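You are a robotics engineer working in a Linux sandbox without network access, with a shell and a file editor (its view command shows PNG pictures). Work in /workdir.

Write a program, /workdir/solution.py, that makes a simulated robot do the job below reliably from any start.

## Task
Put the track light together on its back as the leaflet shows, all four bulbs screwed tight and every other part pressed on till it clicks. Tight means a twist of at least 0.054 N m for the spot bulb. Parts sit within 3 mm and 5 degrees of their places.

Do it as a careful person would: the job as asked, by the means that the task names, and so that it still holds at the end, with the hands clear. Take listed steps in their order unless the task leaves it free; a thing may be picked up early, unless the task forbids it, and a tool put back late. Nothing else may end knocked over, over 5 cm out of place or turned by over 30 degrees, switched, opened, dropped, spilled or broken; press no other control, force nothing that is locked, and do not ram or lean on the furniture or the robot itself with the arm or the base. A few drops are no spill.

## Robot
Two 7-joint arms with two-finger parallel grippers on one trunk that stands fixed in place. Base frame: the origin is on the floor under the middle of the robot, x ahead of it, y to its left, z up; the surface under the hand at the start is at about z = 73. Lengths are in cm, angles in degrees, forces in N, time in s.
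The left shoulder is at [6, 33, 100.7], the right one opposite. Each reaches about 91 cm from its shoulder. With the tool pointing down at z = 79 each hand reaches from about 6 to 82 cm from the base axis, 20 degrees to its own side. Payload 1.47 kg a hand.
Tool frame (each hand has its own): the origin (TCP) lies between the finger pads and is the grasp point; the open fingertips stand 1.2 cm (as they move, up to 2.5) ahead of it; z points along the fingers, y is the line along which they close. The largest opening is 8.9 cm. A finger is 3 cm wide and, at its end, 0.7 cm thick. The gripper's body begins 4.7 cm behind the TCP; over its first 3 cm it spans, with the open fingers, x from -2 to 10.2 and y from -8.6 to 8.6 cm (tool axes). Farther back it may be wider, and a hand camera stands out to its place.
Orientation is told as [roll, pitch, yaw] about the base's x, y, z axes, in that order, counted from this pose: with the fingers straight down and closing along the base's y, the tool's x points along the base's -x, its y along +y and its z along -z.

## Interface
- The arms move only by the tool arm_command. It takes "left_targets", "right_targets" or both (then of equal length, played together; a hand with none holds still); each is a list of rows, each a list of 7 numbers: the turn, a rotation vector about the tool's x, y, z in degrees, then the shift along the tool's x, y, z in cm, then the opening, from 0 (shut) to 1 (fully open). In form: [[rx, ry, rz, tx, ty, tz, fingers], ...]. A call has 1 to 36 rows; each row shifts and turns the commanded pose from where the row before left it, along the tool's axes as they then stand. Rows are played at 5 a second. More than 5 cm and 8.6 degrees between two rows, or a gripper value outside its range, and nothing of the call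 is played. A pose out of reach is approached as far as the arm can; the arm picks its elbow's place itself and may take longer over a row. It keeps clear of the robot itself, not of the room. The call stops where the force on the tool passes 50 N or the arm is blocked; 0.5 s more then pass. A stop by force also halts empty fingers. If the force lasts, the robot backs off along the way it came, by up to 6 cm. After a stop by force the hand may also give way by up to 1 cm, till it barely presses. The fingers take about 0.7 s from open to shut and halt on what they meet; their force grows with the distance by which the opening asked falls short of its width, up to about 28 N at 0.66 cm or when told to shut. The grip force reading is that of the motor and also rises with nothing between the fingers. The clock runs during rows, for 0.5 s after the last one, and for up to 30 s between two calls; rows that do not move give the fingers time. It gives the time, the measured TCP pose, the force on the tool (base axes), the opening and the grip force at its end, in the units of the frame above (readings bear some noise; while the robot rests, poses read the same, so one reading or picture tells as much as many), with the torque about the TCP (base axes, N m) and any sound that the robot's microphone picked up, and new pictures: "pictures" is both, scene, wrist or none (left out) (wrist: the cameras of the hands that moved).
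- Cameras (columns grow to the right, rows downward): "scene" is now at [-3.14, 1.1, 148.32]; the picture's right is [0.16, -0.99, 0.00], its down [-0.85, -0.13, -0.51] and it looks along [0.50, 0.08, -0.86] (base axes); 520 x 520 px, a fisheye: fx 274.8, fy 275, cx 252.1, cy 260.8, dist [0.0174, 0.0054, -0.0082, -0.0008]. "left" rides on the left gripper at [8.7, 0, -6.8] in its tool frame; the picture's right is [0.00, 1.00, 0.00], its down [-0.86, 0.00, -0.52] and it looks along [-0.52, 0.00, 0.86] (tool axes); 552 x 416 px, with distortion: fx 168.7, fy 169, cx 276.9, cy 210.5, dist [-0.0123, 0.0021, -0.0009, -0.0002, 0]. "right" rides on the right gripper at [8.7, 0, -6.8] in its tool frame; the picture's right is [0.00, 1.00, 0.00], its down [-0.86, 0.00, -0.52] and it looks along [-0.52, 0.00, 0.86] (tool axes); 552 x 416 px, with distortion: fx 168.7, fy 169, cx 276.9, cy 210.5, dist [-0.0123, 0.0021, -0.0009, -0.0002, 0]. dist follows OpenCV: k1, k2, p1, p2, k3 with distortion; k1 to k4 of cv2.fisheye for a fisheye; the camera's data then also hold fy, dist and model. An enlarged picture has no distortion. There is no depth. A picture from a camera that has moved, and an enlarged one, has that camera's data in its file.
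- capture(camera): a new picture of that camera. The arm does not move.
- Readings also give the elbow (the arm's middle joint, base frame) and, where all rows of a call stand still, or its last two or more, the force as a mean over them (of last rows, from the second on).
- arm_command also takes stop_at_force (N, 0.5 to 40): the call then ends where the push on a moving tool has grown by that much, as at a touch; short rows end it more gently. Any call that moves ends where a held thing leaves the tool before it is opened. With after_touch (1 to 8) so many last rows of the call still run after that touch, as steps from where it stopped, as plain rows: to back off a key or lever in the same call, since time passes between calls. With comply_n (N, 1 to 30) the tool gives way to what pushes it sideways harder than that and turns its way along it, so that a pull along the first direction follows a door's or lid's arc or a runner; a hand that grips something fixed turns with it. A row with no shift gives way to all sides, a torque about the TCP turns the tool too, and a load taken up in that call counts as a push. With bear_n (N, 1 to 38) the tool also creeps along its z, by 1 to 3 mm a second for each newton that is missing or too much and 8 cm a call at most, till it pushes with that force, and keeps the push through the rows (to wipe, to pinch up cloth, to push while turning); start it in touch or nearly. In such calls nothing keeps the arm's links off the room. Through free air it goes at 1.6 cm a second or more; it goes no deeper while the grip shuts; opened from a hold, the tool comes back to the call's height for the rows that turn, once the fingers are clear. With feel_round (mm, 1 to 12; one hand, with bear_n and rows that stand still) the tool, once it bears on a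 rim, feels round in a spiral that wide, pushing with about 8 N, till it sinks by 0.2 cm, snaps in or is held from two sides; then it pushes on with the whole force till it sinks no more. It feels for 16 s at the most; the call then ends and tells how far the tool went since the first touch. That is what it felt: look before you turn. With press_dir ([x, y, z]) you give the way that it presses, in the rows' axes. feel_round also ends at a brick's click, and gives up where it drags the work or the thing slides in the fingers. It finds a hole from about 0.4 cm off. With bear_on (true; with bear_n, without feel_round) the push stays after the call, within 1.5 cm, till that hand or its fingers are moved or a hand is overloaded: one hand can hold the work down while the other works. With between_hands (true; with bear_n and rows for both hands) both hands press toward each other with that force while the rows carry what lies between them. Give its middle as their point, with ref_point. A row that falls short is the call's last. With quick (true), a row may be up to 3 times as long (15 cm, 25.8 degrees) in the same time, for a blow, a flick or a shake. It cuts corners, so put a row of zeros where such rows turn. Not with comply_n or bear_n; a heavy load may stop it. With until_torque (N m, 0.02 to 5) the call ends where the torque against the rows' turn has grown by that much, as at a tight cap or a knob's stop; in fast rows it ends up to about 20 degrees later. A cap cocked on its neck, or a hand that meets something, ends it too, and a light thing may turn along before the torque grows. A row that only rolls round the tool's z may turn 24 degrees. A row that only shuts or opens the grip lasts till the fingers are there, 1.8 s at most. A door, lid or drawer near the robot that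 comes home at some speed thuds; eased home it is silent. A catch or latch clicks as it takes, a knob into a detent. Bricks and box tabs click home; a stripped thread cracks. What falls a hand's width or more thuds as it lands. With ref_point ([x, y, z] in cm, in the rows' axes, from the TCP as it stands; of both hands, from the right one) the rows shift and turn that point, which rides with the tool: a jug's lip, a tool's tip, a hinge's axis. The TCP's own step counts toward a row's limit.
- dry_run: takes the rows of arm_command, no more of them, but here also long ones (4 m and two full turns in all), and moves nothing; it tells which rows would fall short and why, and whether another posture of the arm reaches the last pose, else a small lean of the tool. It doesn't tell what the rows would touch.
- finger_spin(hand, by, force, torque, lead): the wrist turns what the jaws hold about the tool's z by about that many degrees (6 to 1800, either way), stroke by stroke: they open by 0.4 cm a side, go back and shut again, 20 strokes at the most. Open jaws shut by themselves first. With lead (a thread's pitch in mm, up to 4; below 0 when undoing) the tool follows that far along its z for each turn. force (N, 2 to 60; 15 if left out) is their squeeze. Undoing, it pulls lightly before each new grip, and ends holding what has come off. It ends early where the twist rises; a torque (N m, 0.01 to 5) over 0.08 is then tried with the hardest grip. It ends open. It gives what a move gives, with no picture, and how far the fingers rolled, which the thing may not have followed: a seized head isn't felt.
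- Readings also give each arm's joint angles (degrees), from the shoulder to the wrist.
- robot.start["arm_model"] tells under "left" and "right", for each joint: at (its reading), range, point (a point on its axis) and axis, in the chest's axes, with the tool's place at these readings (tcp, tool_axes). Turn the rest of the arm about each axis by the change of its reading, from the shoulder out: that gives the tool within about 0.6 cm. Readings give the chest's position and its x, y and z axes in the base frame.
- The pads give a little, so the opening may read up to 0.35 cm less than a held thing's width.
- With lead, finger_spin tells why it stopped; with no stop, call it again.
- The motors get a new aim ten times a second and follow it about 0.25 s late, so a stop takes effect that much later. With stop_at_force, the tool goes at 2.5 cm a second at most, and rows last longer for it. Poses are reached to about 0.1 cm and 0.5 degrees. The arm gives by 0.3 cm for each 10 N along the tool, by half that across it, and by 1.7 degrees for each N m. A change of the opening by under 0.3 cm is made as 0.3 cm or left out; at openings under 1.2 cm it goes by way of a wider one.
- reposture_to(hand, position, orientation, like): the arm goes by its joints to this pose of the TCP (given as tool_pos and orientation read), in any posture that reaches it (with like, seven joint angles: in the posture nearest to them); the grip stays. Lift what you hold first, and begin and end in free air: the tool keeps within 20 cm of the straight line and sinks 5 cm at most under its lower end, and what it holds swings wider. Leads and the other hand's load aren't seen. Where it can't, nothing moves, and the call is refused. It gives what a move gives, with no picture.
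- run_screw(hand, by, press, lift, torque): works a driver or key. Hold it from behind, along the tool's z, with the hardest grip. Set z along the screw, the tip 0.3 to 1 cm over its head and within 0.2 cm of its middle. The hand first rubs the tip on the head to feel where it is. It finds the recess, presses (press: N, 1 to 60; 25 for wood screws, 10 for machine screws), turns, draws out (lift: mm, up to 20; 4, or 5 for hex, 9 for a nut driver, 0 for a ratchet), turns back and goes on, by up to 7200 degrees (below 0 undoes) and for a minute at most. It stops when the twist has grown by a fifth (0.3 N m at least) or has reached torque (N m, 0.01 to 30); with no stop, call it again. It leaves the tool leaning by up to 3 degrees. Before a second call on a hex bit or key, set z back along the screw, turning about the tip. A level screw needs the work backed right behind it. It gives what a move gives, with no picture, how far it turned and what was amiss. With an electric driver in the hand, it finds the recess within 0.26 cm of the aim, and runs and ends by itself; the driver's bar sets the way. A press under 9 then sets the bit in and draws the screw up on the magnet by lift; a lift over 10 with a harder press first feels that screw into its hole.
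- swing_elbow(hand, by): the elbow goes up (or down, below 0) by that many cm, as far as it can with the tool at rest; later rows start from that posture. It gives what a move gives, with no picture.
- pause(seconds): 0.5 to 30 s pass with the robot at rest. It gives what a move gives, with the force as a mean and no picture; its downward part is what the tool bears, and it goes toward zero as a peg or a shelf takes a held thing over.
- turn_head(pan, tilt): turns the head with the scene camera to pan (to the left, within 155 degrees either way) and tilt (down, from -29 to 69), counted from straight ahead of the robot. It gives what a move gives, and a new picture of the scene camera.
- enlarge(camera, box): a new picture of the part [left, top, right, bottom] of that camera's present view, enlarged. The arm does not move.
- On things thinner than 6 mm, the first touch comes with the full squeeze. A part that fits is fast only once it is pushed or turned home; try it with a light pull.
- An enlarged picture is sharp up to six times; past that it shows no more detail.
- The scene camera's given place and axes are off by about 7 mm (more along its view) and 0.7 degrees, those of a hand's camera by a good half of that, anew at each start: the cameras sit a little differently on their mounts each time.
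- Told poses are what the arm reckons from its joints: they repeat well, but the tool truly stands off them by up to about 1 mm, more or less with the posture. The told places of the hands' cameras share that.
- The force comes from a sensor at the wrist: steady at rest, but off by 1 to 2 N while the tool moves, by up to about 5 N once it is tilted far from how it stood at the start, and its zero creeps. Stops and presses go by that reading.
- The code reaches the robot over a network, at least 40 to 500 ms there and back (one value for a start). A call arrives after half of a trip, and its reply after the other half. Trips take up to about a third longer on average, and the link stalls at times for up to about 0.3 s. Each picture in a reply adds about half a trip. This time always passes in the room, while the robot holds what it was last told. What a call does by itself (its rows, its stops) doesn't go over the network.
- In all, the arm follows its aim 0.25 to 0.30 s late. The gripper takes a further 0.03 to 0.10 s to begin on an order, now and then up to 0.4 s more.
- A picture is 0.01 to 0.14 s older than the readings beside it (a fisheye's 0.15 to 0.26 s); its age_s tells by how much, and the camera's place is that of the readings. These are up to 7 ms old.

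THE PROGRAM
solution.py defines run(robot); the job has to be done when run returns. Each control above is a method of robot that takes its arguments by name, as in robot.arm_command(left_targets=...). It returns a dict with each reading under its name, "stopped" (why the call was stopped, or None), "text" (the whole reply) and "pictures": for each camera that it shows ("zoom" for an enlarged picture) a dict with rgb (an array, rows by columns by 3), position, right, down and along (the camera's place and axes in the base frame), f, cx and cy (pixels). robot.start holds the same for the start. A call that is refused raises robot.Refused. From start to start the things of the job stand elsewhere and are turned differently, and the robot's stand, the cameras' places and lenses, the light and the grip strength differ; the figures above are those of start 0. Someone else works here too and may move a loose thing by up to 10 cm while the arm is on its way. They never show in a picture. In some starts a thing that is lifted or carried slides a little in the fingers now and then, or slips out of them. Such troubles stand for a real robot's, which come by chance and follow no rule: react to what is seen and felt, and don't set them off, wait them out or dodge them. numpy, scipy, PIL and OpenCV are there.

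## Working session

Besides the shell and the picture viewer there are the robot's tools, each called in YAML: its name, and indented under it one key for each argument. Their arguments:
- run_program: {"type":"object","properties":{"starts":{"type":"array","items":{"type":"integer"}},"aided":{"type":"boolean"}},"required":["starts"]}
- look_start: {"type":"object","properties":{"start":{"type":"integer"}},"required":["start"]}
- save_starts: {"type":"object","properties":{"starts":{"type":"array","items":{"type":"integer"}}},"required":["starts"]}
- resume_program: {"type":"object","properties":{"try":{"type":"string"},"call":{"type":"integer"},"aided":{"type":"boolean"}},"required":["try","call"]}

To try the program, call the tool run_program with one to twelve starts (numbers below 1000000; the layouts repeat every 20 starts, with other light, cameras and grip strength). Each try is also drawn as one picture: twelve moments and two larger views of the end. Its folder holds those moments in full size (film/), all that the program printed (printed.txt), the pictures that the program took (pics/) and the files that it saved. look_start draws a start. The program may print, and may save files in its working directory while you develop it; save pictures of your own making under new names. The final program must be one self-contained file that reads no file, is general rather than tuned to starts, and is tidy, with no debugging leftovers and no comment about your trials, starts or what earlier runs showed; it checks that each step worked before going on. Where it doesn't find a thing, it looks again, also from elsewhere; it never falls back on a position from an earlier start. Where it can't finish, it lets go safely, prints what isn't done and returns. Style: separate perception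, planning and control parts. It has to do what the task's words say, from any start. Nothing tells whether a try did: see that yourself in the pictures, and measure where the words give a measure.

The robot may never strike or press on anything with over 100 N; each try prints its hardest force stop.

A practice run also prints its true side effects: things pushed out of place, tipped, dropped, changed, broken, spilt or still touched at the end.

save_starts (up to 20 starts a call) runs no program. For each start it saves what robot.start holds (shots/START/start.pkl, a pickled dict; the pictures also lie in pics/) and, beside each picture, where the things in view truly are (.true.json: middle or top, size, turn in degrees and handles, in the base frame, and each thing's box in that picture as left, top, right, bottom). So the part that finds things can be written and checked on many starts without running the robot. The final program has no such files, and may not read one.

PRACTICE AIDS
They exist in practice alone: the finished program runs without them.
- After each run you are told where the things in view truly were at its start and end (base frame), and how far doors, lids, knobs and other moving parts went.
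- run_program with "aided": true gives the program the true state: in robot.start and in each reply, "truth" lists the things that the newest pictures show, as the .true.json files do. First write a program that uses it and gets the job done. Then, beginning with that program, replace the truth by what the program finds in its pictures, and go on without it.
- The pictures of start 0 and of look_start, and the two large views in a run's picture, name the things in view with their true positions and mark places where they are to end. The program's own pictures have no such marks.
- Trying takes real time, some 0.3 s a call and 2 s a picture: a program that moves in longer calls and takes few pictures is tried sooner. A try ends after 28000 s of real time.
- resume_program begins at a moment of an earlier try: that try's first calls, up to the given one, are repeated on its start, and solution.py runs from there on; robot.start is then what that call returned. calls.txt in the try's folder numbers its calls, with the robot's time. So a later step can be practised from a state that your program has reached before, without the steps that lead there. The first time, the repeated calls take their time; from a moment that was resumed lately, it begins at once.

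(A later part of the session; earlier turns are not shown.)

run_program:
  starts: [88,89,90,91,92,93,94,95]

```text
start 88: the program ran to its end; ended at 394 s after 165 calls; force stops 0; side effects: none; picture: runs/034_start88/film.png
truly, at the start (base frame, cm): end stop middle [70.8, 39.2, 76.2], turned -90.0 degrees; track adapter middle [54.5, 25.7, 78.8], turned -90.0 degrees; track adapter middle [54.5, -13.3, 78.8], turned -90.0 degrees; track adapter middle [54.5, -22.3, 78.8], turned -90.0 degrees; end stop middle [70.8, -35.8, 76.2], turned -90.0 degrees; lamp holder middle [45.5, 16.9, 77.2], turned -90.0 degrees; lamp holder middle [45.5, -4.1, 77.2], turned -90.0 degrees; power connector middle [63.0, 39.2, 76.2], turned -90.0 degrees; lamp holder middle [45.5, -13.5, 77.2], turned -90.0 degrees; spot bulb middle [45.5, 35.2, 78.3], turned -90.0 degrees; connector cover middle [63.5, -36.6, 76.9], turned -90.0 degrees; spot bulb middle [45.5, -22.8, 78.3], turned -90.0 degrees; spot bulb middle [45.5, -31.8, 78.3], turned -90.0 degrees; lamp shade middle [54.5, 35.2, 77.7], turned -90.0 degrees; track adapter middle [54.5, 16.7, 78.8], turned -90.0 degrees; lamp shade middle [54.5, -3.8, 77.7], turned -90.0 degrees
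truly, at the end (base frame, cm): end stop middle [66.1, 30.4, 77.6], turned 90.0 degrees; track adapter middle [54.5, 25.7, 78.8], turned -90.0 degrees; track adapter middle [54.5, -13.3, 78.8], turned -90.0 degrees; track adapter middle [54.5, -22.3, 78.8], turned -90.0 degrees; end stop middle [65.9, -27.0, 77.6], turned -90.0 degrees; lamp holder middle [45.5, 16.9, 77.2], turned -90.0 degrees; lamp holder middle [45.5, -4.1, 77.2], turned -90.0 degrees; power connector middle [63.0, 39.2, 76.2], turned -90.0 degrees; lamp holder middle [45.5, -13.5, 77.2], turned -90.0 degrees; spot bulb middle [45.5, 35.2, 78.3], turned -90.0 degrees; connector cover middle [63.5, -36.6, 76.9], turned -90.0 degrees; spot bulb middle [45.5, -22.8, 78.3], turned -90.0 degrees; spot bulb middle [45.5, -31.8, 78.3], turned -90.0 degrees; lamp shade middle [54.5, 35.2, 77.7], turned -90.0 degrees; track adapter middle [54.5, 16.7, 78.8], turned -90.0 degrees; lamp shade middle [54.5, -3.8, 77.7], turned -90.0 degrees
184 TEST no forced grip; tilt 179.07213437694202
195 TEST no forced grip; tilt 178.38101186017477
202 TEST end stop tilt 179 grip 1.54 -1 passes (1,) place None
219 TEST put at [70.5 38.4 76.1] tilt 179 seen off by 0.08
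394 The track light is put together.
cpu 68 []

start 89: the program ran to its end; ended at 308 s after 150 calls; force stops 0; side effects: none; picture: runs/034_start89/film.png
truly, at the start (base frame, cm): end stop middle [70.8, 39.2, 76.2], turned -90.0 degrees; track adapter middle [54.5, 25.7, 78.8], turned -90.0 degrees; track adapter middle [54.5, -13.3, 78.8], turned -90.0 degrees; track adapter middle [54.5, -22.3, 78.8], turned -90.0 degrees; end stop middle [70.8, -35.8, 76.2], turned -90.0 degrees; lamp holder middle [45.5, 16.9, 77.2], turned -90.0 degrees; lamp holder middle [45.5, -4.1, 77.2], turned -90.0 degrees; power connector middle [63.0, 39.2, 76.2], turned -90.0 degrees; lamp holder middle [45.5, -13.5, 77.2], turned -90.0 degrees; spot bulb middle [45.5, 35.2, 78.3], turned -90.0 degrees; connector cover middle [63.5, -36.6, 76.9], turned -90.0 degrees; spot bulb middle [45.5, -22.8, 78.3], turned -90.0 degrees; spot bulb middle [45.5, -31.8, 78.3], turned -90.0 degrees; lamp shade middle [54.5, 35.2, 77.7], turned -90.0 degrees; track adapter middle [54.5, 16.7, 78.8], turned -90.0 degrees; lamp shade middle [54.5, -3.8, 77.7], turned -90.0 degrees
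truly, at the end (base frame, cm): end stop middle [70.8, 39.2, 76.2], turned -90.0 degrees; track adapter middle [54.5, 25.7, 78.8], turned -90.0 degrees; track adapter middle [54.5, -13.3, 78.8], turned -90.0 degrees; track adapter middle [54.5, -22.3, 78.8], turned -90.0 degrees; end stop middle [70.8, -35.8, 76.2], turned -90.0 degrees; lamp holder middle [45.5, 16.9, 77.2], turned -90.0 degrees; lamp holder middle [45.5, -4.1, 77.2], turned -90.0 degrees; power connector middle [66.1, 1.7, 77.6], turned 90.0 degrees; lamp holder middle [45.5, -13.5, 77.2], turned -90.0 degrees; spot bulb middle [45.5, 35.2, 78.3], turned -90.0 degrees; connector cover middle [63.5, -36.6, 76.9], turned -90.0 degrees; spot bulb middle [45.5, -22.8, 78.3], turned -90.0 degrees; spot bulb middle [45.5, -31.8, 78.3], turned -90.0 degrees; lamp shade middle [54.5, 35.2, 77.7], turned -90.0 degrees; track adapter middle [54.5, 16.7, 78.8], turned -90.0 degrees; lamp shade middle [54.5, -3.8, 77.7], turned -90.0 degrees
163 TEST no forced grip; tilt 59.675326603486596
174 TEST no forced grip; tilt 61.12988083367664
181 TEST power connector tilt 60 grip 3.2 1 passes (-1, 1) place None
197 TEST put at [63.5 38.4 76.6] tilt 60 seen off by 0.01
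308 The track light is put together.
cpu 73 []

start 90: the program ran to its end; ended at 235 s after 111 calls; force stops 0; side effects: none; picture: runs/034_start90/film.png
truly, at the start (base frame, cm): end stop middle [70.8, 39.2, 76.2], turned -90.0 degrees; track adapter middle [54.5, 25.7, 78.8], turned -90.0 degrees; track adapter middle [54.5, -13.3, 78.8], turned -90.0 degrees; track adapter middle [54.5, -22.3, 78.8], turned -90.0 degrees; end stop middle [70.8, -35.8, 76.2], turned -90.0 degrees; lamp holder middle [45.5, 16.9, 77.2], turned -90.0 degrees; lamp holder middle [45.5, -4.1, 77.2], turned -90.0 degrees; power connector middle [63.0, 39.2, 76.2], turned -90.0 degrees; lamp holder middle [45.5, -13.5, 77.2], turned -90.0 degrees; spot bulb middle [45.5, 35.2, 78.3], turned -90.0 degrees; connector cover middle [63.5, -36.6, 76.9], turned -90.0 degrees; spot bulb middle [45.5, -22.8, 78.3], turned -90.0 degrees; spot bulb middle [45.5, -31.8, 78.3], turned -90.0 degrees; lamp shade middle [54.5, 35.2, 77.7], turned -90.0 degrees; track adapter middle [54.5, 16.7, 78.8], turned -90.0 degrees; lamp shade middle [54.5, -3.8, 77.7], turned -90.0 degrees
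truly, at the end (base frame, cm): end stop middle [66.1, 30.4, 77.6], turned -90.0 degrees; track adapter middle [54.5, 25.7, 78.8], turned -90.0 degrees; track adapter middle [54.5, -13.3, 78.8], turned -90.0 degrees; track adapter middle [54.5, -22.3, 78.8], turned -90.0 degrees; end stop middle [65.8, -27.0, 77.6], turned -90.0 degrees; lamp holder middle [45.5, 16.9, 77.2], turned -90.0 degrees; lamp holder middle [45.5, -4.1, 77.2], turned -90.0 degrees; power connector middle [63.0, 39.2, 76.2], turned -90.0 degrees; lamp holder middle [45.5, -13.5, 77.2], turned -90.0 degrees; spot bulb middle [45.5, 35.2, 78.3], turned -90.0 degrees; connector cover middle [63.5, -36.6, 76.9], turned -90.0 degrees; spot bulb middle [45.5, -22.8, 78.3], turned -90.0 degrees; spot bulb middle [45.5, -31.8, 78.3], turned -90.0 degrees; lamp shade middle [54.5, 35.2, 77.7], turned -90.0 degrees; track adapter middle [54.5, 16.7, 78.8], turned -90.0 degrees; lamp shade middle [54.5, -3.8, 77.7], turned -90.0 degrees
138 TEST end stop tilt 0 grip 3.5 None passes () place None
154 TEST put at [70.5 38.5 76.1] tilt 0 seen off by 0.07
235 The track light is put together.
cpu 45 []

start 91: the program ran to its end; ended at 208 s after 83 calls; force stops 0; side effects: none; picture: runs/034_start91/film.png
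truly, at the start (base frame, cm): end stop middle [70.8, 39.2, 76.2], turned -90.0 degrees; track adapter middle [54.5, 25.7, 78.8], turned -90.0 degrees; track adapter middle [54.5, -13.3, 78.8], turned -90.0 degrees; track adapter middle [54.5, -22.3, 78.8], turned -90.0 degrees; end stop middle [70.8, -35.8, 76.2], turned -90.0 degrees; lamp holder middle [45.5, 16.9, 77.2], turned -90.0 degrees; lamp holder middle [45.5, -4.1, 77.2], turned -90.0 degrees; power connector middle [63.0, 39.2, 76.2], turned -90.0 degrees; lamp holder middle [45.5, -13.5, 77.2], turned -90.0 degrees; spot bulb middle [45.5, 35.2, 78.3], turned -90.0 degrees; connector cover middle [63.5, -36.6, 76.9], turned -90.0 degrees; spot bulb middle [45.5, -22.8, 78.3], turned -90.0 degrees; spot bulb middle [45.5, -31.8, 78.3], turned -90.0 degrees; lamp shade middle [54.5, 35.2, 77.7], turned -90.0 degrees; track adapter middle [54.5, 16.7, 78.8], turned -90.0 degrees; lamp shade middle [54.5, -3.8, 77.7], turned -90.0 degrees
truly, at the end (base frame, cm): end stop middle [81.8, 34.7, 74.3], turned 180.0 degrees; track adapter middle [54.5, 25.7, 78.8], turned -90.0 degrees; track adapter middle [54.5, -13.3, 78.8], turned -90.0 degrees; track adapter middle [54.5, -22.3, 78.8], turned -90.0 degrees; end stop middle [70.8, -35.8, 76.2], turned -90.0 degrees; lamp holder middle [45.5, 16.9, 77.2], turned -90.0 degrees; lamp holder middle [45.5, -4.1, 77.2], turned -90.0 degrees; power connector middle [63.0, 39.2, 76.2], turned -90.0 degrees; lamp holder middle [45.5, -13.5, 77.2], turned -90.0 degrees; spot bulb middle [45.5, 35.2, 78.3], turned -90.0 degrees; connector cover middle [63.5, -36.6, 76.9], turned -90.0 degrees; spot bulb middle [45.5, -22.8, 78.3], turned -90.0 degrees; spot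 bulb middle [45.5, -31.8, 78.3], turned -90.0 degrees; lamp shade middle [54.5, 35.2, 77.7], turned -90.0 degrees; track adapter middle [54.5, 16.7, 78.8], turned -90.0 degrees; lamp shade middle [54.5, -3.8, 77.7], turned -90.0 degrees
204 Given up: the arm doesn't get there
208 Not done: 2 x end stop
cpu 57 []

start 92: the program ran to its end; ended at 2211 s after 460 calls; force stops 0; side effects: none; picture: runs/034_start92/film.png
truly, at the start (base frame, cm): end stop middle [70.8, 39.2, 76.2], turned -90.0 degrees; track adapter middle [54.5, 25.7, 78.8], turned -90.0 degrees; track adapter middle [54.5, -13.3, 78.8], turned -90.0 degrees; track adapter middle [54.5, -22.3, 78.8], turned -90.0 degrees; end stop middle [70.8, -35.8, 76.2], turned -90.0 degrees; lamp holder middle [45.5, 16.9, 77.2], turned -90.0 degrees; lamp holder middle [45.5, -4.1, 77.2], turned -90.0 degrees; power connector middle [63.0, 39.2, 76.2], turned -90.0 degrees; lamp holder middle [45.5, -13.5, 77.2], turned -90.0 degrees; spot bulb middle [45.5, 35.2, 78.3], turned -90.0 degrees; connector cover middle [63.5, -36.6, 76.9], turned -90.0 degrees; spot bulb middle [45.5, -22.8, 78.3], turned -90.0 degrees; spot bulb middle [45.5, -31.8, 78.3], turned -90.0 degrees; lamp shade middle [54.5, 35.2, 77.7], turned -90.0 degrees; track adapter middle [54.5, 16.7, 78.8], turned -90.0 degrees; lamp shade middle [54.5, -3.8, 77.7], turned -90.0 degrees
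truly, at the end (base frame, cm): end stop middle [70.8, 39.2, 76.2], turned -90.0 degrees; track adapter middle [54.5, 25.7, 78.8], turned -90.0 degrees; track adapter middle [54.5, -13.3, 78.8], turned -90.0 degrees; track adapter middle [54.5, -22.3, 78.8], turned -90.0 degrees; end stop middle [79.2, -31.3, 74.4], turned -66.0 degrees; lamp holder middle [45.5, 16.9, 77.2], turned -90.0 degrees; lamp holder middle [45.5, -4.1, 77.2], turned -90.0 degrees; power connector middle [63.0, 39.2, 76.2], turned -90.0 degrees; lamp holder middle [45.5, -13.5, 77.2], turned -90.0 degrees; spot bulb middle [45.5, 35.2, 78.3], turned -90.0 degrees; connector cover middle [69.0, -36.1, 77.6], turned -88.0 degrees; spot bulb middle [45.5, -22.8, 78.3], turned -90.0 degrees; spot bulb middle [45.5, -31.8, 78.3], turned -90.0 degrees; lamp shade middle [54.5, 35.2, 77.7], turned -90.0 degrees; track adapter middle [54.5, 16.7, 78.8], turned -90.0 degrees; lamp shade middle [54.5, -3.8, 77.7], turned -90.0 degrees
2180 TEST no forced grip; tilt 76.46786921067797
2196 TEST cover tilt 80 grip 4.2 None passes () place -
2196 Given up: 'NoneType' object has no attribute 'pose'
2211 Not done: 1 x power connector, 1 x cover
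cpu 2383 []

start 93: the program ran to its end; ended at 187 s after 90 calls; force stops 0; side effects: none; picture: runs/034_start93/film.png
truly, at the start (base frame, cm): end stop middle [70.8, 39.2, 76.2], turned -90.0 degrees; track adapter middle [54.5, 25.7, 78.8], turned -90.0 degrees; track adapter middle [54.5, -13.3, 78.8], turned -90.0 degrees; track adapter middle [54.5, -22.3, 78.8], turned -90.0 degrees; end stop middle [70.8, -35.8, 76.2], turned -90.0 degrees; lamp holder middle [45.5, 16.9, 77.2], turned -90.0 degrees; lamp holder middle [45.5, -4.1, 77.2], turned -90.0 degrees; power connector middle [63.0, 39.2, 76.2], turned -90.0 degrees; lamp holder middle [45.5, -13.5, 77.2], turned -90.0 degrees; spot bulb middle [45.5, 35.2, 78.3], turned -90.0 degrees; connector cover middle [63.5, -36.6, 76.9], turned -90.0 degrees; spot bulb middle [45.5, -22.8, 78.3], turned -90.0 degrees; spot bulb middle [45.5, -31.8, 78.3], turned -90.0 degrees; lamp shade middle [54.5, 35.2, 77.7], turned -90.0 degrees; track adapter middle [54.5, 16.7, 78.8], turned -90.0 degrees; lamp shade middle [54.5, -3.8, 77.7], turned -90.0 degrees
truly, at the end (base frame, cm): end stop middle [70.8, 39.2, 76.2], turned -90.0 degrees; track adapter middle [54.5, 25.7, 78.8], turned -90.0 degrees; track adapter middle [54.5, -13.3, 78.8], turned -90.0 degrees; track adapter middle [54.5, -22.3, 78.8], turned -90.0 degrees; end stop middle [70.8, -35.8, 76.2], turned -90.0 degrees; lamp holder middle [45.5, 16.9, 77.2], turned -90.0 degrees; lamp holder middle [45.5, -4.1, 77.2], turned -90.0 degrees; power connector middle [66.0, 1.7, 77.6], turned -90.0 degrees; lamp holder middle [45.5, -13.5, 77.2], turned -90.0 degrees; spot bulb middle [45.5, 35.2, 78.3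], turned -90.0 degrees; connector cover middle [63.5, -36.6, 76.9], turned -90.0 degrees; spot bulb middle [45.5, -22.8, 78.3], turned -90.0 degrees; spot bulb middle [45.5, -31.8, 78.3], turned -90.0 degrees; lamp shade middle [54.5, 35.2, 77.7], turned -90.0 degrees; track adapter middle [54.5, 16.7, 78.8], turned -90.0 degrees; lamp shade middle [54.5, -3.8, 77.7], turned -90.0 degrees
128 TEST power connector tilt 0 grip 3.2 None passes () place None
144 TEST put at [64.4 38.5 76.2] tilt 0 seen off by 0.05
187 The track light is put together.
cpu 43 []

start 94: the program ran to its end; ended at 206 s after 91 calls; force stops 0; side effects: none; picture: runs/034_start94/film.png
truly, at the start (base frame, cm): end stop middle [70.8, 39.2, 76.2], turned -90.0 degrees; track adapter middle [54.5, 25.7, 78.8], turned -90.0 degrees; track adapter middle [54.5, -13.3, 78.8], turned -90.0 degrees; track adapter middle [54.5, -22.3, 78.8], turned -90.0 degrees; end stop middle [70.8, -35.8, 76.2], turned -90.0 degrees; lamp holder middle [45.5, 16.9, 77.2], turned -90.0 degrees; lamp holder middle [45.5, -4.1, 77.2], turned -90.0 degrees; power connector middle [63.0, 39.2, 76.2], turned -90.0 degrees; lamp holder middle [45.5, -13.5, 77.2], turned -90.0 degrees; spot bulb middle [45.5, 35.2, 78.3], turned -90.0 degrees; connector cover middle [63.5, -36.6, 76.9], turned -90.0 degrees; spot bulb middle [45.5, -22.8, 78.3], turned -90.0 degrees; spot bulb middle [45.5, -31.8, 78.3], turned -90.0 degrees; lamp shade middle [54.5, 35.2, 77.7], turned -90.0 degrees; track adapter middle [54.5, 16.7, 78.8], turned -90.0 degrees; lamp shade middle [54.5, -3.8, 77.7], turned -90.0 degrees
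truly, at the end (base frame, cm): end stop middle [70.8, 39.2, 76.2], turned -90.0 degrees; track adapter middle [54.5, 25.7, 78.8], turned -90.0 degrees; track adapter middle [54.5, -13.3, 78.8], turned -90.0 degrees; track adapter middle [54.5, -22.3, 78.8], turned -90.0 degrees; end stop middle [70.8, -35.8, 76.2], turned -90.0 degrees; lamp holder middle [48.4, 15.7, 77.6], turned -10.0 degrees; lamp holder middle [45.5, -4.1, 77.2], turned -90.0 degrees; power connector middle [63.0, 39.2, 76.2], turned -90.0 degrees; lamp holder middle [45.5, -13.5, 77.2], turned -90.0 degrees; spot bulb middle [45.5, 35.2, 78.3], turned -90.0 degrees; connector cover middle [63.5, -36.6, 76.9], turned -90.0 degrees; spot bulb middle [45.5, -22.8, 78.3], turned -90.0 degrees; spot bulb middle [45.5, -31.8, 78.3], turned -90.0 degrees; lamp shade middle [54.5, 35.2, 77.7], turned -90.0 degrees; track adapter middle [54.5, 16.7, 78.8], turned -90.0 degrees; lamp shade middle [54.5, -3.8, 77.7], turned -90.0 degrees
173 TEST no forced grip; tilt 61.20321169932175
184 TEST no forced grip; tilt 61.04057011346884
191 TEST holder tilt 61 grip 5.6 None passes () place -
191 Given up: 'NoneType' object has no attribute 'pose'
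206 The track light is put together.
cpu 62 ['192: 6 (left hand): the held thing left the t']

start 95: the program ran to its end; ended at 216 s after 92 calls; force stops 0; side effects: none; picture: runs/034_start95/film.png
truly, at the start (base frame, cm): end stop middle [70.8, 39.2, 76.2], turned -90.0 degrees; track adapter middle [54.5, 25.7, 78.8], turned -90.0 degrees; track adapter middle [54.5, -13.3, 78.8], turned -90.0 degrees; track adapter middle [54.5, -22.3, 78.8], turned -90.0 degrees; end stop middle [70.8, -35.8, 76.2], turned -90.0 degrees; lamp holder middle [45.5, 16.9, 77.2], turned -90.0 degrees; lamp holder middle [45.5, -4.1, 77.2], turned -90.0 degrees; power connector middle [63.0, 39.2, 76.2], turned -90.0 degrees; lamp holder middle [45.5, -13.5, 77.2], turned -90.0 degrees; spot bulb middle [45.5, 35.2, 78.3], turned -90.0 degrees; connector cover middle [63.5, -36.6, 76.9], turned -90.0 degrees; spot bulb middle [45.5, -22.8, 78.3], turned -90.0 degrees; spot bulb middle [45.5, -31.8, 78.3], turned -90.0 degrees; lamp shade middle [54.5, 35.2, 77.7], turned -90.0 degrees; track adapter middle [54.5, 16.7, 78.8], turned -90.0 degrees; lamp shade middle [54.5, -3.8, 77.7], turned -90.0 degrees
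truly, at the end (base frame, cm): end stop middle [70.8, 39.2, 76.2], turned -90.0 degrees; track adapter middle [54.5, 25.7, 78.8], turned -90.0 degrees; track adapter middle [54.5, -13.3, 78.8], turned -90.0 degrees; track adapter middle [54.5, -22.3, 78.8], turned -90.0 degrees; end stop middle [70.8, -35.8, 76.2], turned -90.0 degrees; lamp holder middle [45.5, 16.9, 77.2], turned -90.0 degrees; lamp holder middle [45.5, -4.1, 77.2], turned -90.0 degrees; power connector middle [63.0, 39.2, 76.2], turned -90.0 degrees; lamp holder middle [45.5, -13.5, 77.2], turned -90.0 degrees; spot bulb middle [45.5, 35.2, 78.3], turned -90.0 degrees; connector cover middle [63.5, -36.6, 76.9], turned -90.0 degrees; spot bulb middle [45.5, -22.8, 78.3], turned -90.0 degrees; spot bulb middle [45.5, -31.8, 78.3], turned -90.0 degrees; lamp shade middle [54.9, 35.1, 77.7], turned -1.0 degrees; track adapter middle [54.5, 16.7, 78.8], turned -90.0 degrees; lamp shade middle [54.5, -3.8, 77.7], turned -90.0 degrees
199 TEST shade tilt 90 grip 5.8 None passes () place -
199 Given up: 'NoneType' object has no attribute 'pose'
216 The track light is put together.
cpu 64 []
```

```bash
cd /workdir && cat src/a_geometry.py src/b_catalogue.py src/f_control.py
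```

```text
"""Assembles the track light: end stops, connector, cover, adapters, holders, bulbs and shades.

The file has five parts: geometry, the catalogue of parts, perception, planning and control, and
the job that ties them together.  Lengths are in cm, angles in degrees, forces in N.  A pose is a
4 x 4 matrix in the robot's base frame unless its name says otherwise.
"""
from contextlib import suppress
from dataclasses import dataclass, field, replace
from itertools import product

import cv2
import numpy as np
from scipy.optimize import least_squares
from scipy.spatial import KDTree
from scipy.spatial.transform import Rotation

# ==================================================================================================
# Geometry
# ==================================================================================================

UP = np.array([0.0, 0.0, 1.0])


def shift(x=0.0, y=0.0, z=0.0):
    pose = np.eye(4)
    pose[:3, 3] = x, y, z
    return pose


def turn(x=0.0, y=0.0, z=0.0):
    """The rotation by this rotation vector."""
    pose = np.eye(4)
    pose[:3, :3] = Rotation.from_rotvec([x, y, z], degrees=True).as_matrix()
    return pose


def upright(x, y, z, yaw=0.0):
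    return shift(x, y, z) @ turn(z=yaw)


def inverse(pose):
    return np.linalg.inv(pose)


def carry(pose, points):
    """The points, given in the pose's frame, in its parent's frame."""
    return np.asarray(points) @ pose[:3, :3].T + pose[:3, 3]


def rotation_vector(pose):
    return Rotation.from_matrix(pose[:3, :3]).as_rotvec(degrees=True)


def yaw_of(pose):
    return np.degrees(np.arctan2(-pose[0, 1], pose[1, 1]))


def roll_pitch_yaw(pose):
    yaw = np.degrees(np.arctan2(pose[1, 0], pose[0, 0]))
    rest = turn(z=-yaw) @ pose
    return np.r_[np.degrees(np.arctan2(-rest[[1, 2], [2, 0]], rest[[1, 0], [1, 0]])), yaw]


def tilt_of(pose):
    return np.degrees(np.arccos(np.clip(pose[2, 2], -1, 1)))


def stands(pose):
    return tilt_of(pose) < 6


def wrap(angle, period=360.0):
    return (angle + period / 2) % period - period / 2


def unit(vectors):
    return vectors / np.maximum(np.linalg.norm(vectors, axis=-1, keepdims=True), 1e-9)


def gap(a, b):
    """The level distance between two poses."""
    return float(np.linalg.norm(a[:2, 3] - b[:2, 3]))


def edge_samples(points, tangents, normal_a, normal_b):
    """Rows of 12 numbers: a point of an edge, its tangent and the normals of its two faces."""
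    return np.hstack([np.broadcast_to(v, points.shape)
                      for v in (points, tangents, normal_a, normal_b)])


class Block:
    """A box that reaches from z0 to z1, bevelled round its end at z1."""

    def __init__(self, length, width, z0, z1, bevel=0.0, x=0.0, y=0.0, spacing=0.2):
        self.middle = np.array([x, y, (z0 + z1) / 2])
        self.half = np.abs([length, width, z1 - z0]) / 2
        up = np.sign(z1 - z0) * UP
        sides = np.array([[1, 0, 0], [0, 1, 0], [-1, 0, 0], [0, -1, 0]])
        self.faces = np.vstack([UP, -UP, sides, sides + up])
        self.extents = np.abs(self.faces) @ self.half - bevel * (np.arange(10) >= 6)
        rows = []

        def add(start, end, normal_a, normal_b):
            count = int(np.linalg.norm(end - start) / spacing) + 3
            rows.append(edge_samples(self.middle + np.linspace(start, end, count)[1:-1],
                                     unit(end - start), normal_a, normal_b))

        foot, shoulder = -self.half[2] * up, (self.half[2] - bevel) * up
        for out in sides:
            along = np.cross(UP, out)
            left, right = (out - along) * self.half, (out + along) * self.half
            slope = unit(out + up) if bevel else up
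            add(left + foot, right + foot, -up, out)
            add(right + foot, right + shoulder, out, along)
            add(left + shoulder, right + shoulder, out, slope)
            if bevel:
                add(left - foot - bevel * (out - along), right - foot - bevel * (out + along),
                    slope, up)
        self.edges = np.vstack(rows)

    def stops(self, points, rays):
        """Which of the rays from the points run into the solid."""
        room = self.extents - 0.01 - (points - self.middle) @ self.faces.T
        rate = rays @ self.faces.T
        crossing = room / np.where(np.abs(rate) < 1e-9, 1e-9, rate)
        enter = np.where(rate < -1e-9, crossing, 0).max(axis=1)
        return np.maximum(enter, 0) < np.where(rate >= -1e-9, crossing, np.inf).min(axis=1)

    def flanks(self, eye):
        return np.zeros((0, 6))


class Lathe:
    """A round body; its (radius, z) profile runs from the bottom outward, up and inward again.

    `seams` are the (radius, z) where its colour changes, with the radius below 0 on the inside.
    """
    GRAIN = 0.01

    def __init__(self, profile, seams=(), spacing=0.2):
        self.profile = np.array(profile, float)
        self.spacing = spacing
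        steps = np.roll(self.profile, -1, axis=0) - self.profile
        self.normals = unit(np.c_[steps[:, 1], -steps[:, 0]])
        rows = []
        for (radius, z), before, after in zip(self.profile, np.roll(self.normals, 1, axis=0),
                                              self.normals):
            if radius > 0 and before[0] * after[1] - before[1] * after[0] > 0.2:
                out, tangent = self.ring(radius, spacing)
                rows.append(edge_samples(radius * out + z * UP, tangent,
                                         before[0] * out + before[1] * UP,
                                         after[0] * out + after[1] * UP))
        for radius, z in seams:
            out, tangent = self.ring(abs(radius), spacing)
            rows.append(edge_samples(abs(radius) * out + z * UP, tangent, np.sign(radius) * out,
                                     0 * UP))
        self.edges = np.vstack(rows)
        cells = np.round(self.profile / self.GRAIN).astype(np.int32) + 2
        section = np.zeros(cells.max(axis=0)[::-1] + 3, np.uint8)
        cv2.fillPoly(section, [cells], 1)
        section[:, :2] = section[:, 2:3]
        self.section = cv2.erode(section, np.ones((3, 3), np.uint8)).astype(bool)

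    @staticmethod
    def ring(radius, spacing):
        """The outward and the tangent directions at even steps round a circle."""
        angles = np.linspace(0, 2 * np.pi, max(12, int(2 * np.pi * radius / spacing)), False)
        out = np.c_[np.cos(angles), np.sin(angles), 0 * angles]
        return out, np.cross(UP, out)

    def stops(self, points, rays):
        """Which of the rays from the points run into the solid."""
        radius, height = self.profile.max(axis=0)
        nearest = ((height / 2 * UP - points) * rays).sum(axis=1, keepdims=True)
        size = np.hypot(radius, height / 2)
        steps = np.linspace(np.maximum(nearest - size, 0.08), np.maximum(nearest + size, 0.1), 32)
        x, y, z = np.moveaxis(points + steps * rays, -1, 0)
        rows, columns = self.section.shape
        row = np.clip(z / self.GRAIN + 2.5, 0, rows - 1).astype(int)
        column = np.clip(np.hypot(x, y) / self.GRAIN + 2.5, 0, columns - 1).astype(int)
        return self.section[row, column].any(axis=0)

    def flanks(self, eye):
        """Points and tangents of the lines along which the sides turn away from the eye."""
        rows = [np.zeros((0, 6))]
        distance, bearing = np.hypot(eye[0], eye[1]), np.arctan2(eye[1], eye[0])
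        for a, b, normal in zip(self.profile, self.profile[1:], self.normals):
            length = np.linalg.norm(b - a)
            if normal[0] < 0.3 or length < 0.5:
                continue
            cosine = (a[0] - normal[1] / normal[0] * (eye[2] - a[1])) / max(distance, 1e-6)
            if abs(cosine) < 0.95:
                line = np.linspace(a, b, int(length / self.spacing) + 2)[1:-1]
                for angle in bearing + np.array([-1, 1]) * np.arccos(cosine):
                    lift = np.array([[np.cos(angle), np.sin(angle), 0], UP])
                    rows.append(np.c_[line @ lift, np.tile(unit(b - a) @ lift, (len(line), 1))])
        return np.vstack(rows)


class Shape:
    """Solids and flat round marks (x, y, z, radius), with the origin under their middle."""
    CREASE_WEIGHT = 0.2

    def __init__(self, solids, marks=()):
        self.solids = solids
        rows = [solid.edges for solid in solids]
        for x, y, z, radius in marks:   # their short normal leaves them out of glancing views
            out, tangent = Lathe.ring(radius, 0.15)
            rows.append(edge_samples(radius * out + [x, y, z], tangent, UP / 20, 0 * UP))
        self.edges = np.vstack(rows)

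    def hides(self, points, eye):
        """Which of the points the shape hides from the eye."""
        rays = unit(eye - points)
        return np.any([solid.stops(points, rays) for solid in self.solids], axis=0)

    def outline(self, eye, wanted=None):
        """Points, tangents and weights of the edges seen from the eye; creases count for less."""
        sight = unit(eye - self.edges[:, :3])
        front_a = (self.edges[:, 6:9] * sight).sum(axis=1) > 0.02
        front_b = (self.edges[:, 9:] * sight).sum(axis=1) > 0.02
        weights = np.where(front_a & front_b, self.CREASE_WEIGHT, 1.0)
        flanks = np.vstack([solid.flanks(eye) for solid in self.solids])
        rows = np.vstack([np.c_[self.edges[:, :6], weights][front_a | front_b],
                          np.c_[flanks, np.ones(len(flanks))]])
        if wanted:
            rows = rows[wanted(rows[:, :3])]
        rows = rows[~self.hides(rows[:, :3], eye)]
        return rows[:, :3], rows[:, 3:6], rows[:, 6]


# ==================================================================================================
# Catalogue: the parts' shapes, and where on the track they belong
# ==================================================================================================

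@dataclass(frozen=True, eq=False)
class Kind:
    """A sort of part.  Its frame lies under its middle as it stands, with x along the track."""
    name: str
    shape: Shape
    size: tuple                 # length, width and height
    face: float                 # height of the face by which it is known from above
    period: float               # turn after which it looks the same; 0 if any does
    tips: float = 0.0           # height of the fingertips when it is held
    foot: tuple = ()            # length, width and height by which a second hand can hold it
    places: tuple = ()          # its places along the track
    rise: float = 0.0           # height of its foot over the track's, once home
    entry: float = 0.0          # how far above home it meets the part that takes it
    catch: float = 0.92         # it is in once it is less than this above home
    push: float = 25.0          # force with which it is put on while held
    press_span: float = 1.4     # opening with which the fingertips press on its face

    @property
    def round(self):
        return self.period < 180

    @property
    def middle(self):
        return self.size[2] / 2 * UP

    @property
    def radius(self):
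        return self.size[1] / 2 if self.round else np.hypot(*self.size[:2]) / 2


def track_shape():
    solids = [Block(60.9, 1.8, 0.8, 1.4), Block(11.4, 11.4, 0, 0.8, 0.15, spacing=0.3)]
    for side in (-1, 1):
        solids += [Block(61, 0.95, 0.8, 2.8, 0.15, y=side * 1.275, spacing=0.3),
                   Block(2, 6, 0, 0.8, 0.15, x=side * 25.85)]
        solids += [Block(end - start, 1.6, 1.4, 2.8, 0.15, x=side * (start + end) / 2, spacing=0.15)
                   for start, end in ((1.5, 10), (14, 20.5), (24.5, 27.9), (29.5, 30.5))]
    return Shape(solids)


LAMP_PLACES = (-22.5, 22.5, -12.0, 12.0)

TRACK = Kind("track", track_shape(), (61, 3.5, 2.8), 2.8, 180)
STOP = Kind(
    "end stop", Shape([Block(2.6, 3.5, 1.4, 2.8, 0.2), Block(1.54, 1.54, 1.5, 0, 0.2)]),
    (2.6, 3.5, 2.8), 2.8, 180,
    tips=1.55, foot=(1.54, 1.54, 1.15), places=(-28.7, 28.7), rise=1.4, entry=1.4)
CONNECTOR = Kind(
    "power connector", Shape([Block(4.4, 3.2, 1.4, 2.7, 0.2), Block(2.94, 1.54, 1.5, 0, 0.2)],
                             [(x, 0, 2.75, 0.3) for x in (-1.2, 0, 1.2)]),
    (4.4, 3.2, 2.75), 2.72, 180,
    tips=1.5, foot=(2.94, 1.54, 1.15), places=(0.0,), rise=1.4, entry=1.4)
COVER = Kind(
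    "cover", Shape([Block(8.5, 5.6, 3.8, 4.2, 0.3)]
                   + [Block(8.5, 1.0, 0, 3.85, y=y) for y in (-2.3, 2.3)]),
    (8.5, 5.6, 4.2), 4.0, 180,
    tips=2.2, foot=(8.5, 5.6, 1.8), places=(0.0,), rise=0.8, entry=3.3)
ADAPTER = Kind(
    "adapter", Shape([Block(5.6, 3.2, 1.4, 3.4, 0.2), Block(3.94, 1.54, 1.5, 0, 0.2),
                      Lathe([(0, 3.3), (0.6, 3.3), (0.6, 6), (1, 6), (1, 6.6), (0.5, 6.6),
                             (0.5, 7.8), (0.34, 8), (0, 8)], spacing=0.12)]),
    (5.6, 3.2, 8.0), 3.3, 180,
    tips=1.7, foot=(3.94, 1.54, 1.2), places=LAMP_PLACES, rise=1.4, entry=1.4, press_span=2.3)
HOLDER = Kind(
    "holder", Shape([Lathe([(0, 0), (2, 0), (2.8, 1.17), (2.8, 3.8), (2.3, 3.8), (2.3, 4.8),
                            (1.54, 4.8), (1.34, 4.6), (1.34, 2.4), (0, 2.4)])]),
    (5.6, 5.6, 4.8), 4.8, 0,
    tips=1.8, foot=(5.6, 5.6, 2.3), places=LAMP_PLACES, rise=8.0, entry=1.4, press_span=3.0)
BULB = Kind(
    "bulb", Shape([Lathe([(0, 0), (0.5, 0), (1.28, 0.6), (1.28, 2.97), (2.3, 5.3), (2.3, 6.97),
                          (2.05, 7.1), (0, 7.1)], [(1.29, 2.25), (1.29, 2.97)])],
                  [(0, 0, 7.1, 0.41)] + [(1.06 * np.cos(a), 1.06 * np.sin(a), 7.1, 0.41)
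                                         for a in np.radians(range(0, 360, 60))]),
    (4.6, 4.6, 7.1), 7.1, 60,
    tips=5.2, foot=(2.6, 2.6, 2.3), places=LAMP_PLACES, rise=10.15, entry=2.65, catch=1.0, push=4)
SHADE = Kind(
    "shade", Shape([Lathe([(2.5, 0), (2.9, 0), (2.9, 5.7), (2.8, 5.8), (2.5, 5.8)],
                          [(2.9, 5.38), (-2.5, 1.4)])]),
    (5.8, 5.8, 5.8), 5.8, 0,
    tips=3.2, foot=(5.8, 5.8, 2.7), places=LAMP_PLACES, rise=11.8, entry=5.45, push=8,
    press_span=4.6)

LEAFLET_ORDER = (STOP, CONNECTOR, COVER, ADAPTER, HOLDER, BULB, SHADE)
GOES_ON = {STOP: TRACK, CONNECTOR: TRACK, COVER: CONNECTOR, ADAPTER: TRACK,
           HOLDER: ADAPTER, BULB: HOLDER, SHADE: BULB}


# ==================================================================================================
# Control
# ==================================================================================================

class Trouble(Exception):
    """A step didn't work out; the part is looked for anew and tried again."""


class GivenUp(Exception):
    """The job can't be finished."""


class Arm:
    """One arm with its gripper and camera.  `aim` is where its tool rests if nothing pushes it."""
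    POSTURE = [11, -5, 0, 110, 0, 75, -79]      # elbow up and in the shoulder's plane
    MOST_ROWS = 36

    def __init__(self, robot, name):
        self.robot, self.name = robot, name
        self.side = 1 if name == "left" else -1
        self.reply = robot.start
        self.aim = self.pose
        self.opening = FULL_OPENING     # as asked; 0 while a part is held
        self.gripped = 0.0              # the width of that part
        self.clicked = False
        self.lens = robot.start["pictures"][name]
        self.camera_places = []         # the camera's told place in the tool's frame, view by view
        self.mount = np.eye(4)

    # Readings

    def read(self, what):
        return np.array(self.reply[f"{self.name}_{what}"], float)

    @property
    def pose(self):
        roll, pitch, yaw = self.read("orientation")
        return upright(*self.read("tool_pos"), yaw) @ turn(y=pitch) @ turn(x=roll) @ DOWN

    @property
    def width(self):
        return float(self.read("gripper_width"))

    @property
    def holding(self):
        """Whether the fingers still have what they were shut on."""
        return self.opening == 0 and abs(self.width - self.gripped) < 0.3

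    @property
    def camera_in_tool(self):
        return np.mean(self.camera_places, axis=0)

    def ask(self, control, **arguments):
        """Runs one of the robot's controls, and listens for a click."""
        try:
            reply = control(**arguments)
        except self.robot.Refused as refusal:
            raise Trouble(f"the robot refused: {refusal}") from refusal
        self.clicked |= any(line.startswith("heard") and ("snap" in line or "click" in line)
                            for line in reply["text"].splitlines())
        return reply

    def call(self, control, **arguments):
        """Runs a control that moves the arm, and tells why it was stopped."""
        self.reply = self.ask(control, **arguments)
        self.aim = self.pose
        return self.reply["stopped"] or ""

    def view(self, box, blockers=()):
        reply = self.ask(self.robot.enlarge, camera=self.name, box=[int(v) for v in box])
        view = View(reply["pictures"]["zoom"], self.mount, blockers)
        self.camera_places.append(inverse(self.pose) @ view.told)
        view.blockers.append((gripper_shape(self.width), self.tool_in(view)))
        return view

    def view_of(self, points, margin, blockers=()):
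        """An enlarged view that holds the points, with a margin in cm round them."""
        around = np.asarray(points)[:, None] + margin * np.vstack([np.eye(3), -np.eye(3)])
        camera = self.pose @ self.camera_in_tool @ self.mount
        pixels = project(self.lens, camera, around.reshape(-1, 3))
        whole = np.array(self.lens["rgb"].shape[1::-1]) - 1.0
        size = whole * np.clip((np.ptp(pixels, axis=0) / whole).max(), 1 / 6, 1)
        corner = np.clip((pixels.min(axis=0) + pixels.max(axis=0) - size) / 2, 0, whole - size)
        return self.view(np.r_[corner, corner + size], blockers)

    def tool_in(self, view):
        """The tool's pose when the view was taken."""
        return view.told @ inverse(self.camera_in_tool)

    # Rows

    def row(self, rotation=(0, 0, 0), step=(0, 0, 0), opening=None):
        share = np.clip((self.opening if opening is None else opening) / FULL_OPENING, 0, 1)
        return np.r_[rotation, step, share].tolist()

    def rows_between(self, start, goal, step):
        """Rows along the straight line, half as long at both ends."""
        rotation = rotation_vector(inverse(start) @ goal)
        way = goal[:3, 3] - start[:3, 3]
        count = np.ceil(max(np.linalg.norm(way) / step, np.linalg.norm(rotation) / 8.4, 1e-3))
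        shares = np.ones(1) if count == 1 else np.r_[0.5, np.ones(int(count) - 1), 0.5] / count
        rows = []
        for share in shares:
            rows.append(self.row(share * rotation, share * way @ start[:3, :3]))
            start = start @ turn(*share * rotation)
        return rows

    def play(self, rows, **options):
        """Plays the rows, and tells why they were stopped."""
        held = self.holding
        for first in range(0, len(rows), self.MOST_ROWS):
            stopped = self.call(self.robot.arm_command, **options,
                                **{f"{self.name}_targets": rows[first:first + self.MOST_ROWS]})
            if held and not self.holding:
                raise Trouble("it slipped in the fingers")
            if stopped:
                return stopped
        return ""

    # Free moves

    def move(self, *goals, step=4.5, rest=2, guarded=False):
        """Goes through the poses in straight lines, and comes to rest at the last."""
        rows, start = [], self.aim
        for goal in goals:
            if goal is goals[-1] or not np.allclose(start, goal, atol=0.05):
                rows += [self.row()] * bool(rows) + self.rows_between(start, goal, step)
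                start = goal
        stopped = self.play(rows + [self.row()] * rest, **{"stop_at_force": 10} if guarded else {})
        if "left the tool" in stopped:      # the fingers have only come off something
            self.move(goals[-1], step=step, rest=rest, guarded=guarded)
        elif stopped:
            raise Trouble(stopped)

    def settle_onto(self, goal):
        """Comes down onto the goal in three guarded moves that take out the level error."""
        self.move(shift(z=1.0) @ goal, step=2.0, guarded=True)
        for over, gain in (0.5, 0.9), (0.0, 0.5):
            error = goal[:3, 3] + over * UP - self.aim[:3, 3]
            self.move(shift(*error * [gain, gain, 1]) @ self.aim, guarded=True)
        self.check_over(goal, 0.4)

    def check_over(self, goal, within):
        if gap(self.pose, goal) > within:
            raise Trouble("the arm doesn't get there")

    def reposture(self, goal):
        self.call(self.robot.reposture_to, hand=self.name, position=goal[:3, 3].tolist(),
                  orientation=roll_pitch_yaw(goal @ DOWN).tolist(), like=self.POSTURE)

    # Fingers

    def open(self, opening):
        self.opening = min(opening, FULL_OPENING)
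        self.play([self.row()] * 3)

    def shut_on(self, width):
        """Shuts slowly, so as to centre the part first, and tells whether it has that width."""
        rows = [self.row(opening=min(width + extra, self.opening))
                for extra in np.arange(1.0, -0.8, -0.35)]
        self.play(rows + [self.row(opening=0)] * 2)
        self.opening, self.gripped = 0, self.width
        return abs(self.gripped - width) < 0.35

    # Moves in touch

    @property
    def down(self):
        """Straight down, in the tool's axes."""
        return -self.aim[2, :3]

    def lower(self, distance, force, step):
        """Goes straight down till something resists, and tells whether something did."""
        count = max(1, int(np.ceil(distance / step)))
        rows = [self.row(step=self.down * distance / count)] * count
        return bool(self.play(rows + [self.row()], stop_at_force=force))

    def rub(self, radius, force):
        """Circles twice under a light push, so that the load slides off a bevel into its hole."""
        steps = np.arange(13)
        radii = radius * np.clip(np.minimum(steps / 3, (12 - steps) / 2), 0, 1)
        angles = steps * np.pi / 3
        path = radii[:, None] * np.c_[np.cos(angles), np.sin(angles), 0 * angles]
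        rows = [self.row(step=step @ self.aim[:3, :3]) for step in np.diff(path, axis=0)]
        self.play([self.row()] * 2 + rows + [self.row()], bear_n=force,
                  press_dir=self.down.tolist())

    def bear(self, force, rows):
        """Pushes straight down with that force, and gives way sideways."""
        self.play([self.row()] * rows, bear_n=force, comply_n=3, press_dir=self.down.tolist())

    def spin(self, degrees, torque, lead):
        """Turns what stands between the fingers, stroke by stroke, till the twist rises."""
        self.call(self.robot.finger_spin, hand=self.name, by=degrees, force=15, torque=torque,
                  lead=np.copysign(lead, degrees))
        self.opening = self.width

    def twist_after(self, rows, **options):
        """Plays the rows, and gives the torque against a clockwise turn of the tool."""
        self.play(rows, **options)
        return -self.read("wrist_torque") @ self.pose[:3, 2]

    def tighten(self, width, torque):
        """Grips and turns on in short steps, up to about the torque; gives the twist reached.

        A light push keeps the part underneath from swivelling along too early.
        """
        zero = np.mean([self.twist_after([self.row()]) for _ in range(4)])
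        self.shut_on(width)
        self.play([self.row()] * 3, bear_n=6)
        twists = []
        while len(twists) < 3 or (len(twists) < 10 and np.mean(twists[-3:]) < torque):
            rows = [self.row((0, 0, 2))] * 2 + [self.row()]
            twists.append(self.twist_after(rows, bear_n=6) - zero)
        return np.mean(twists[-3:])
```

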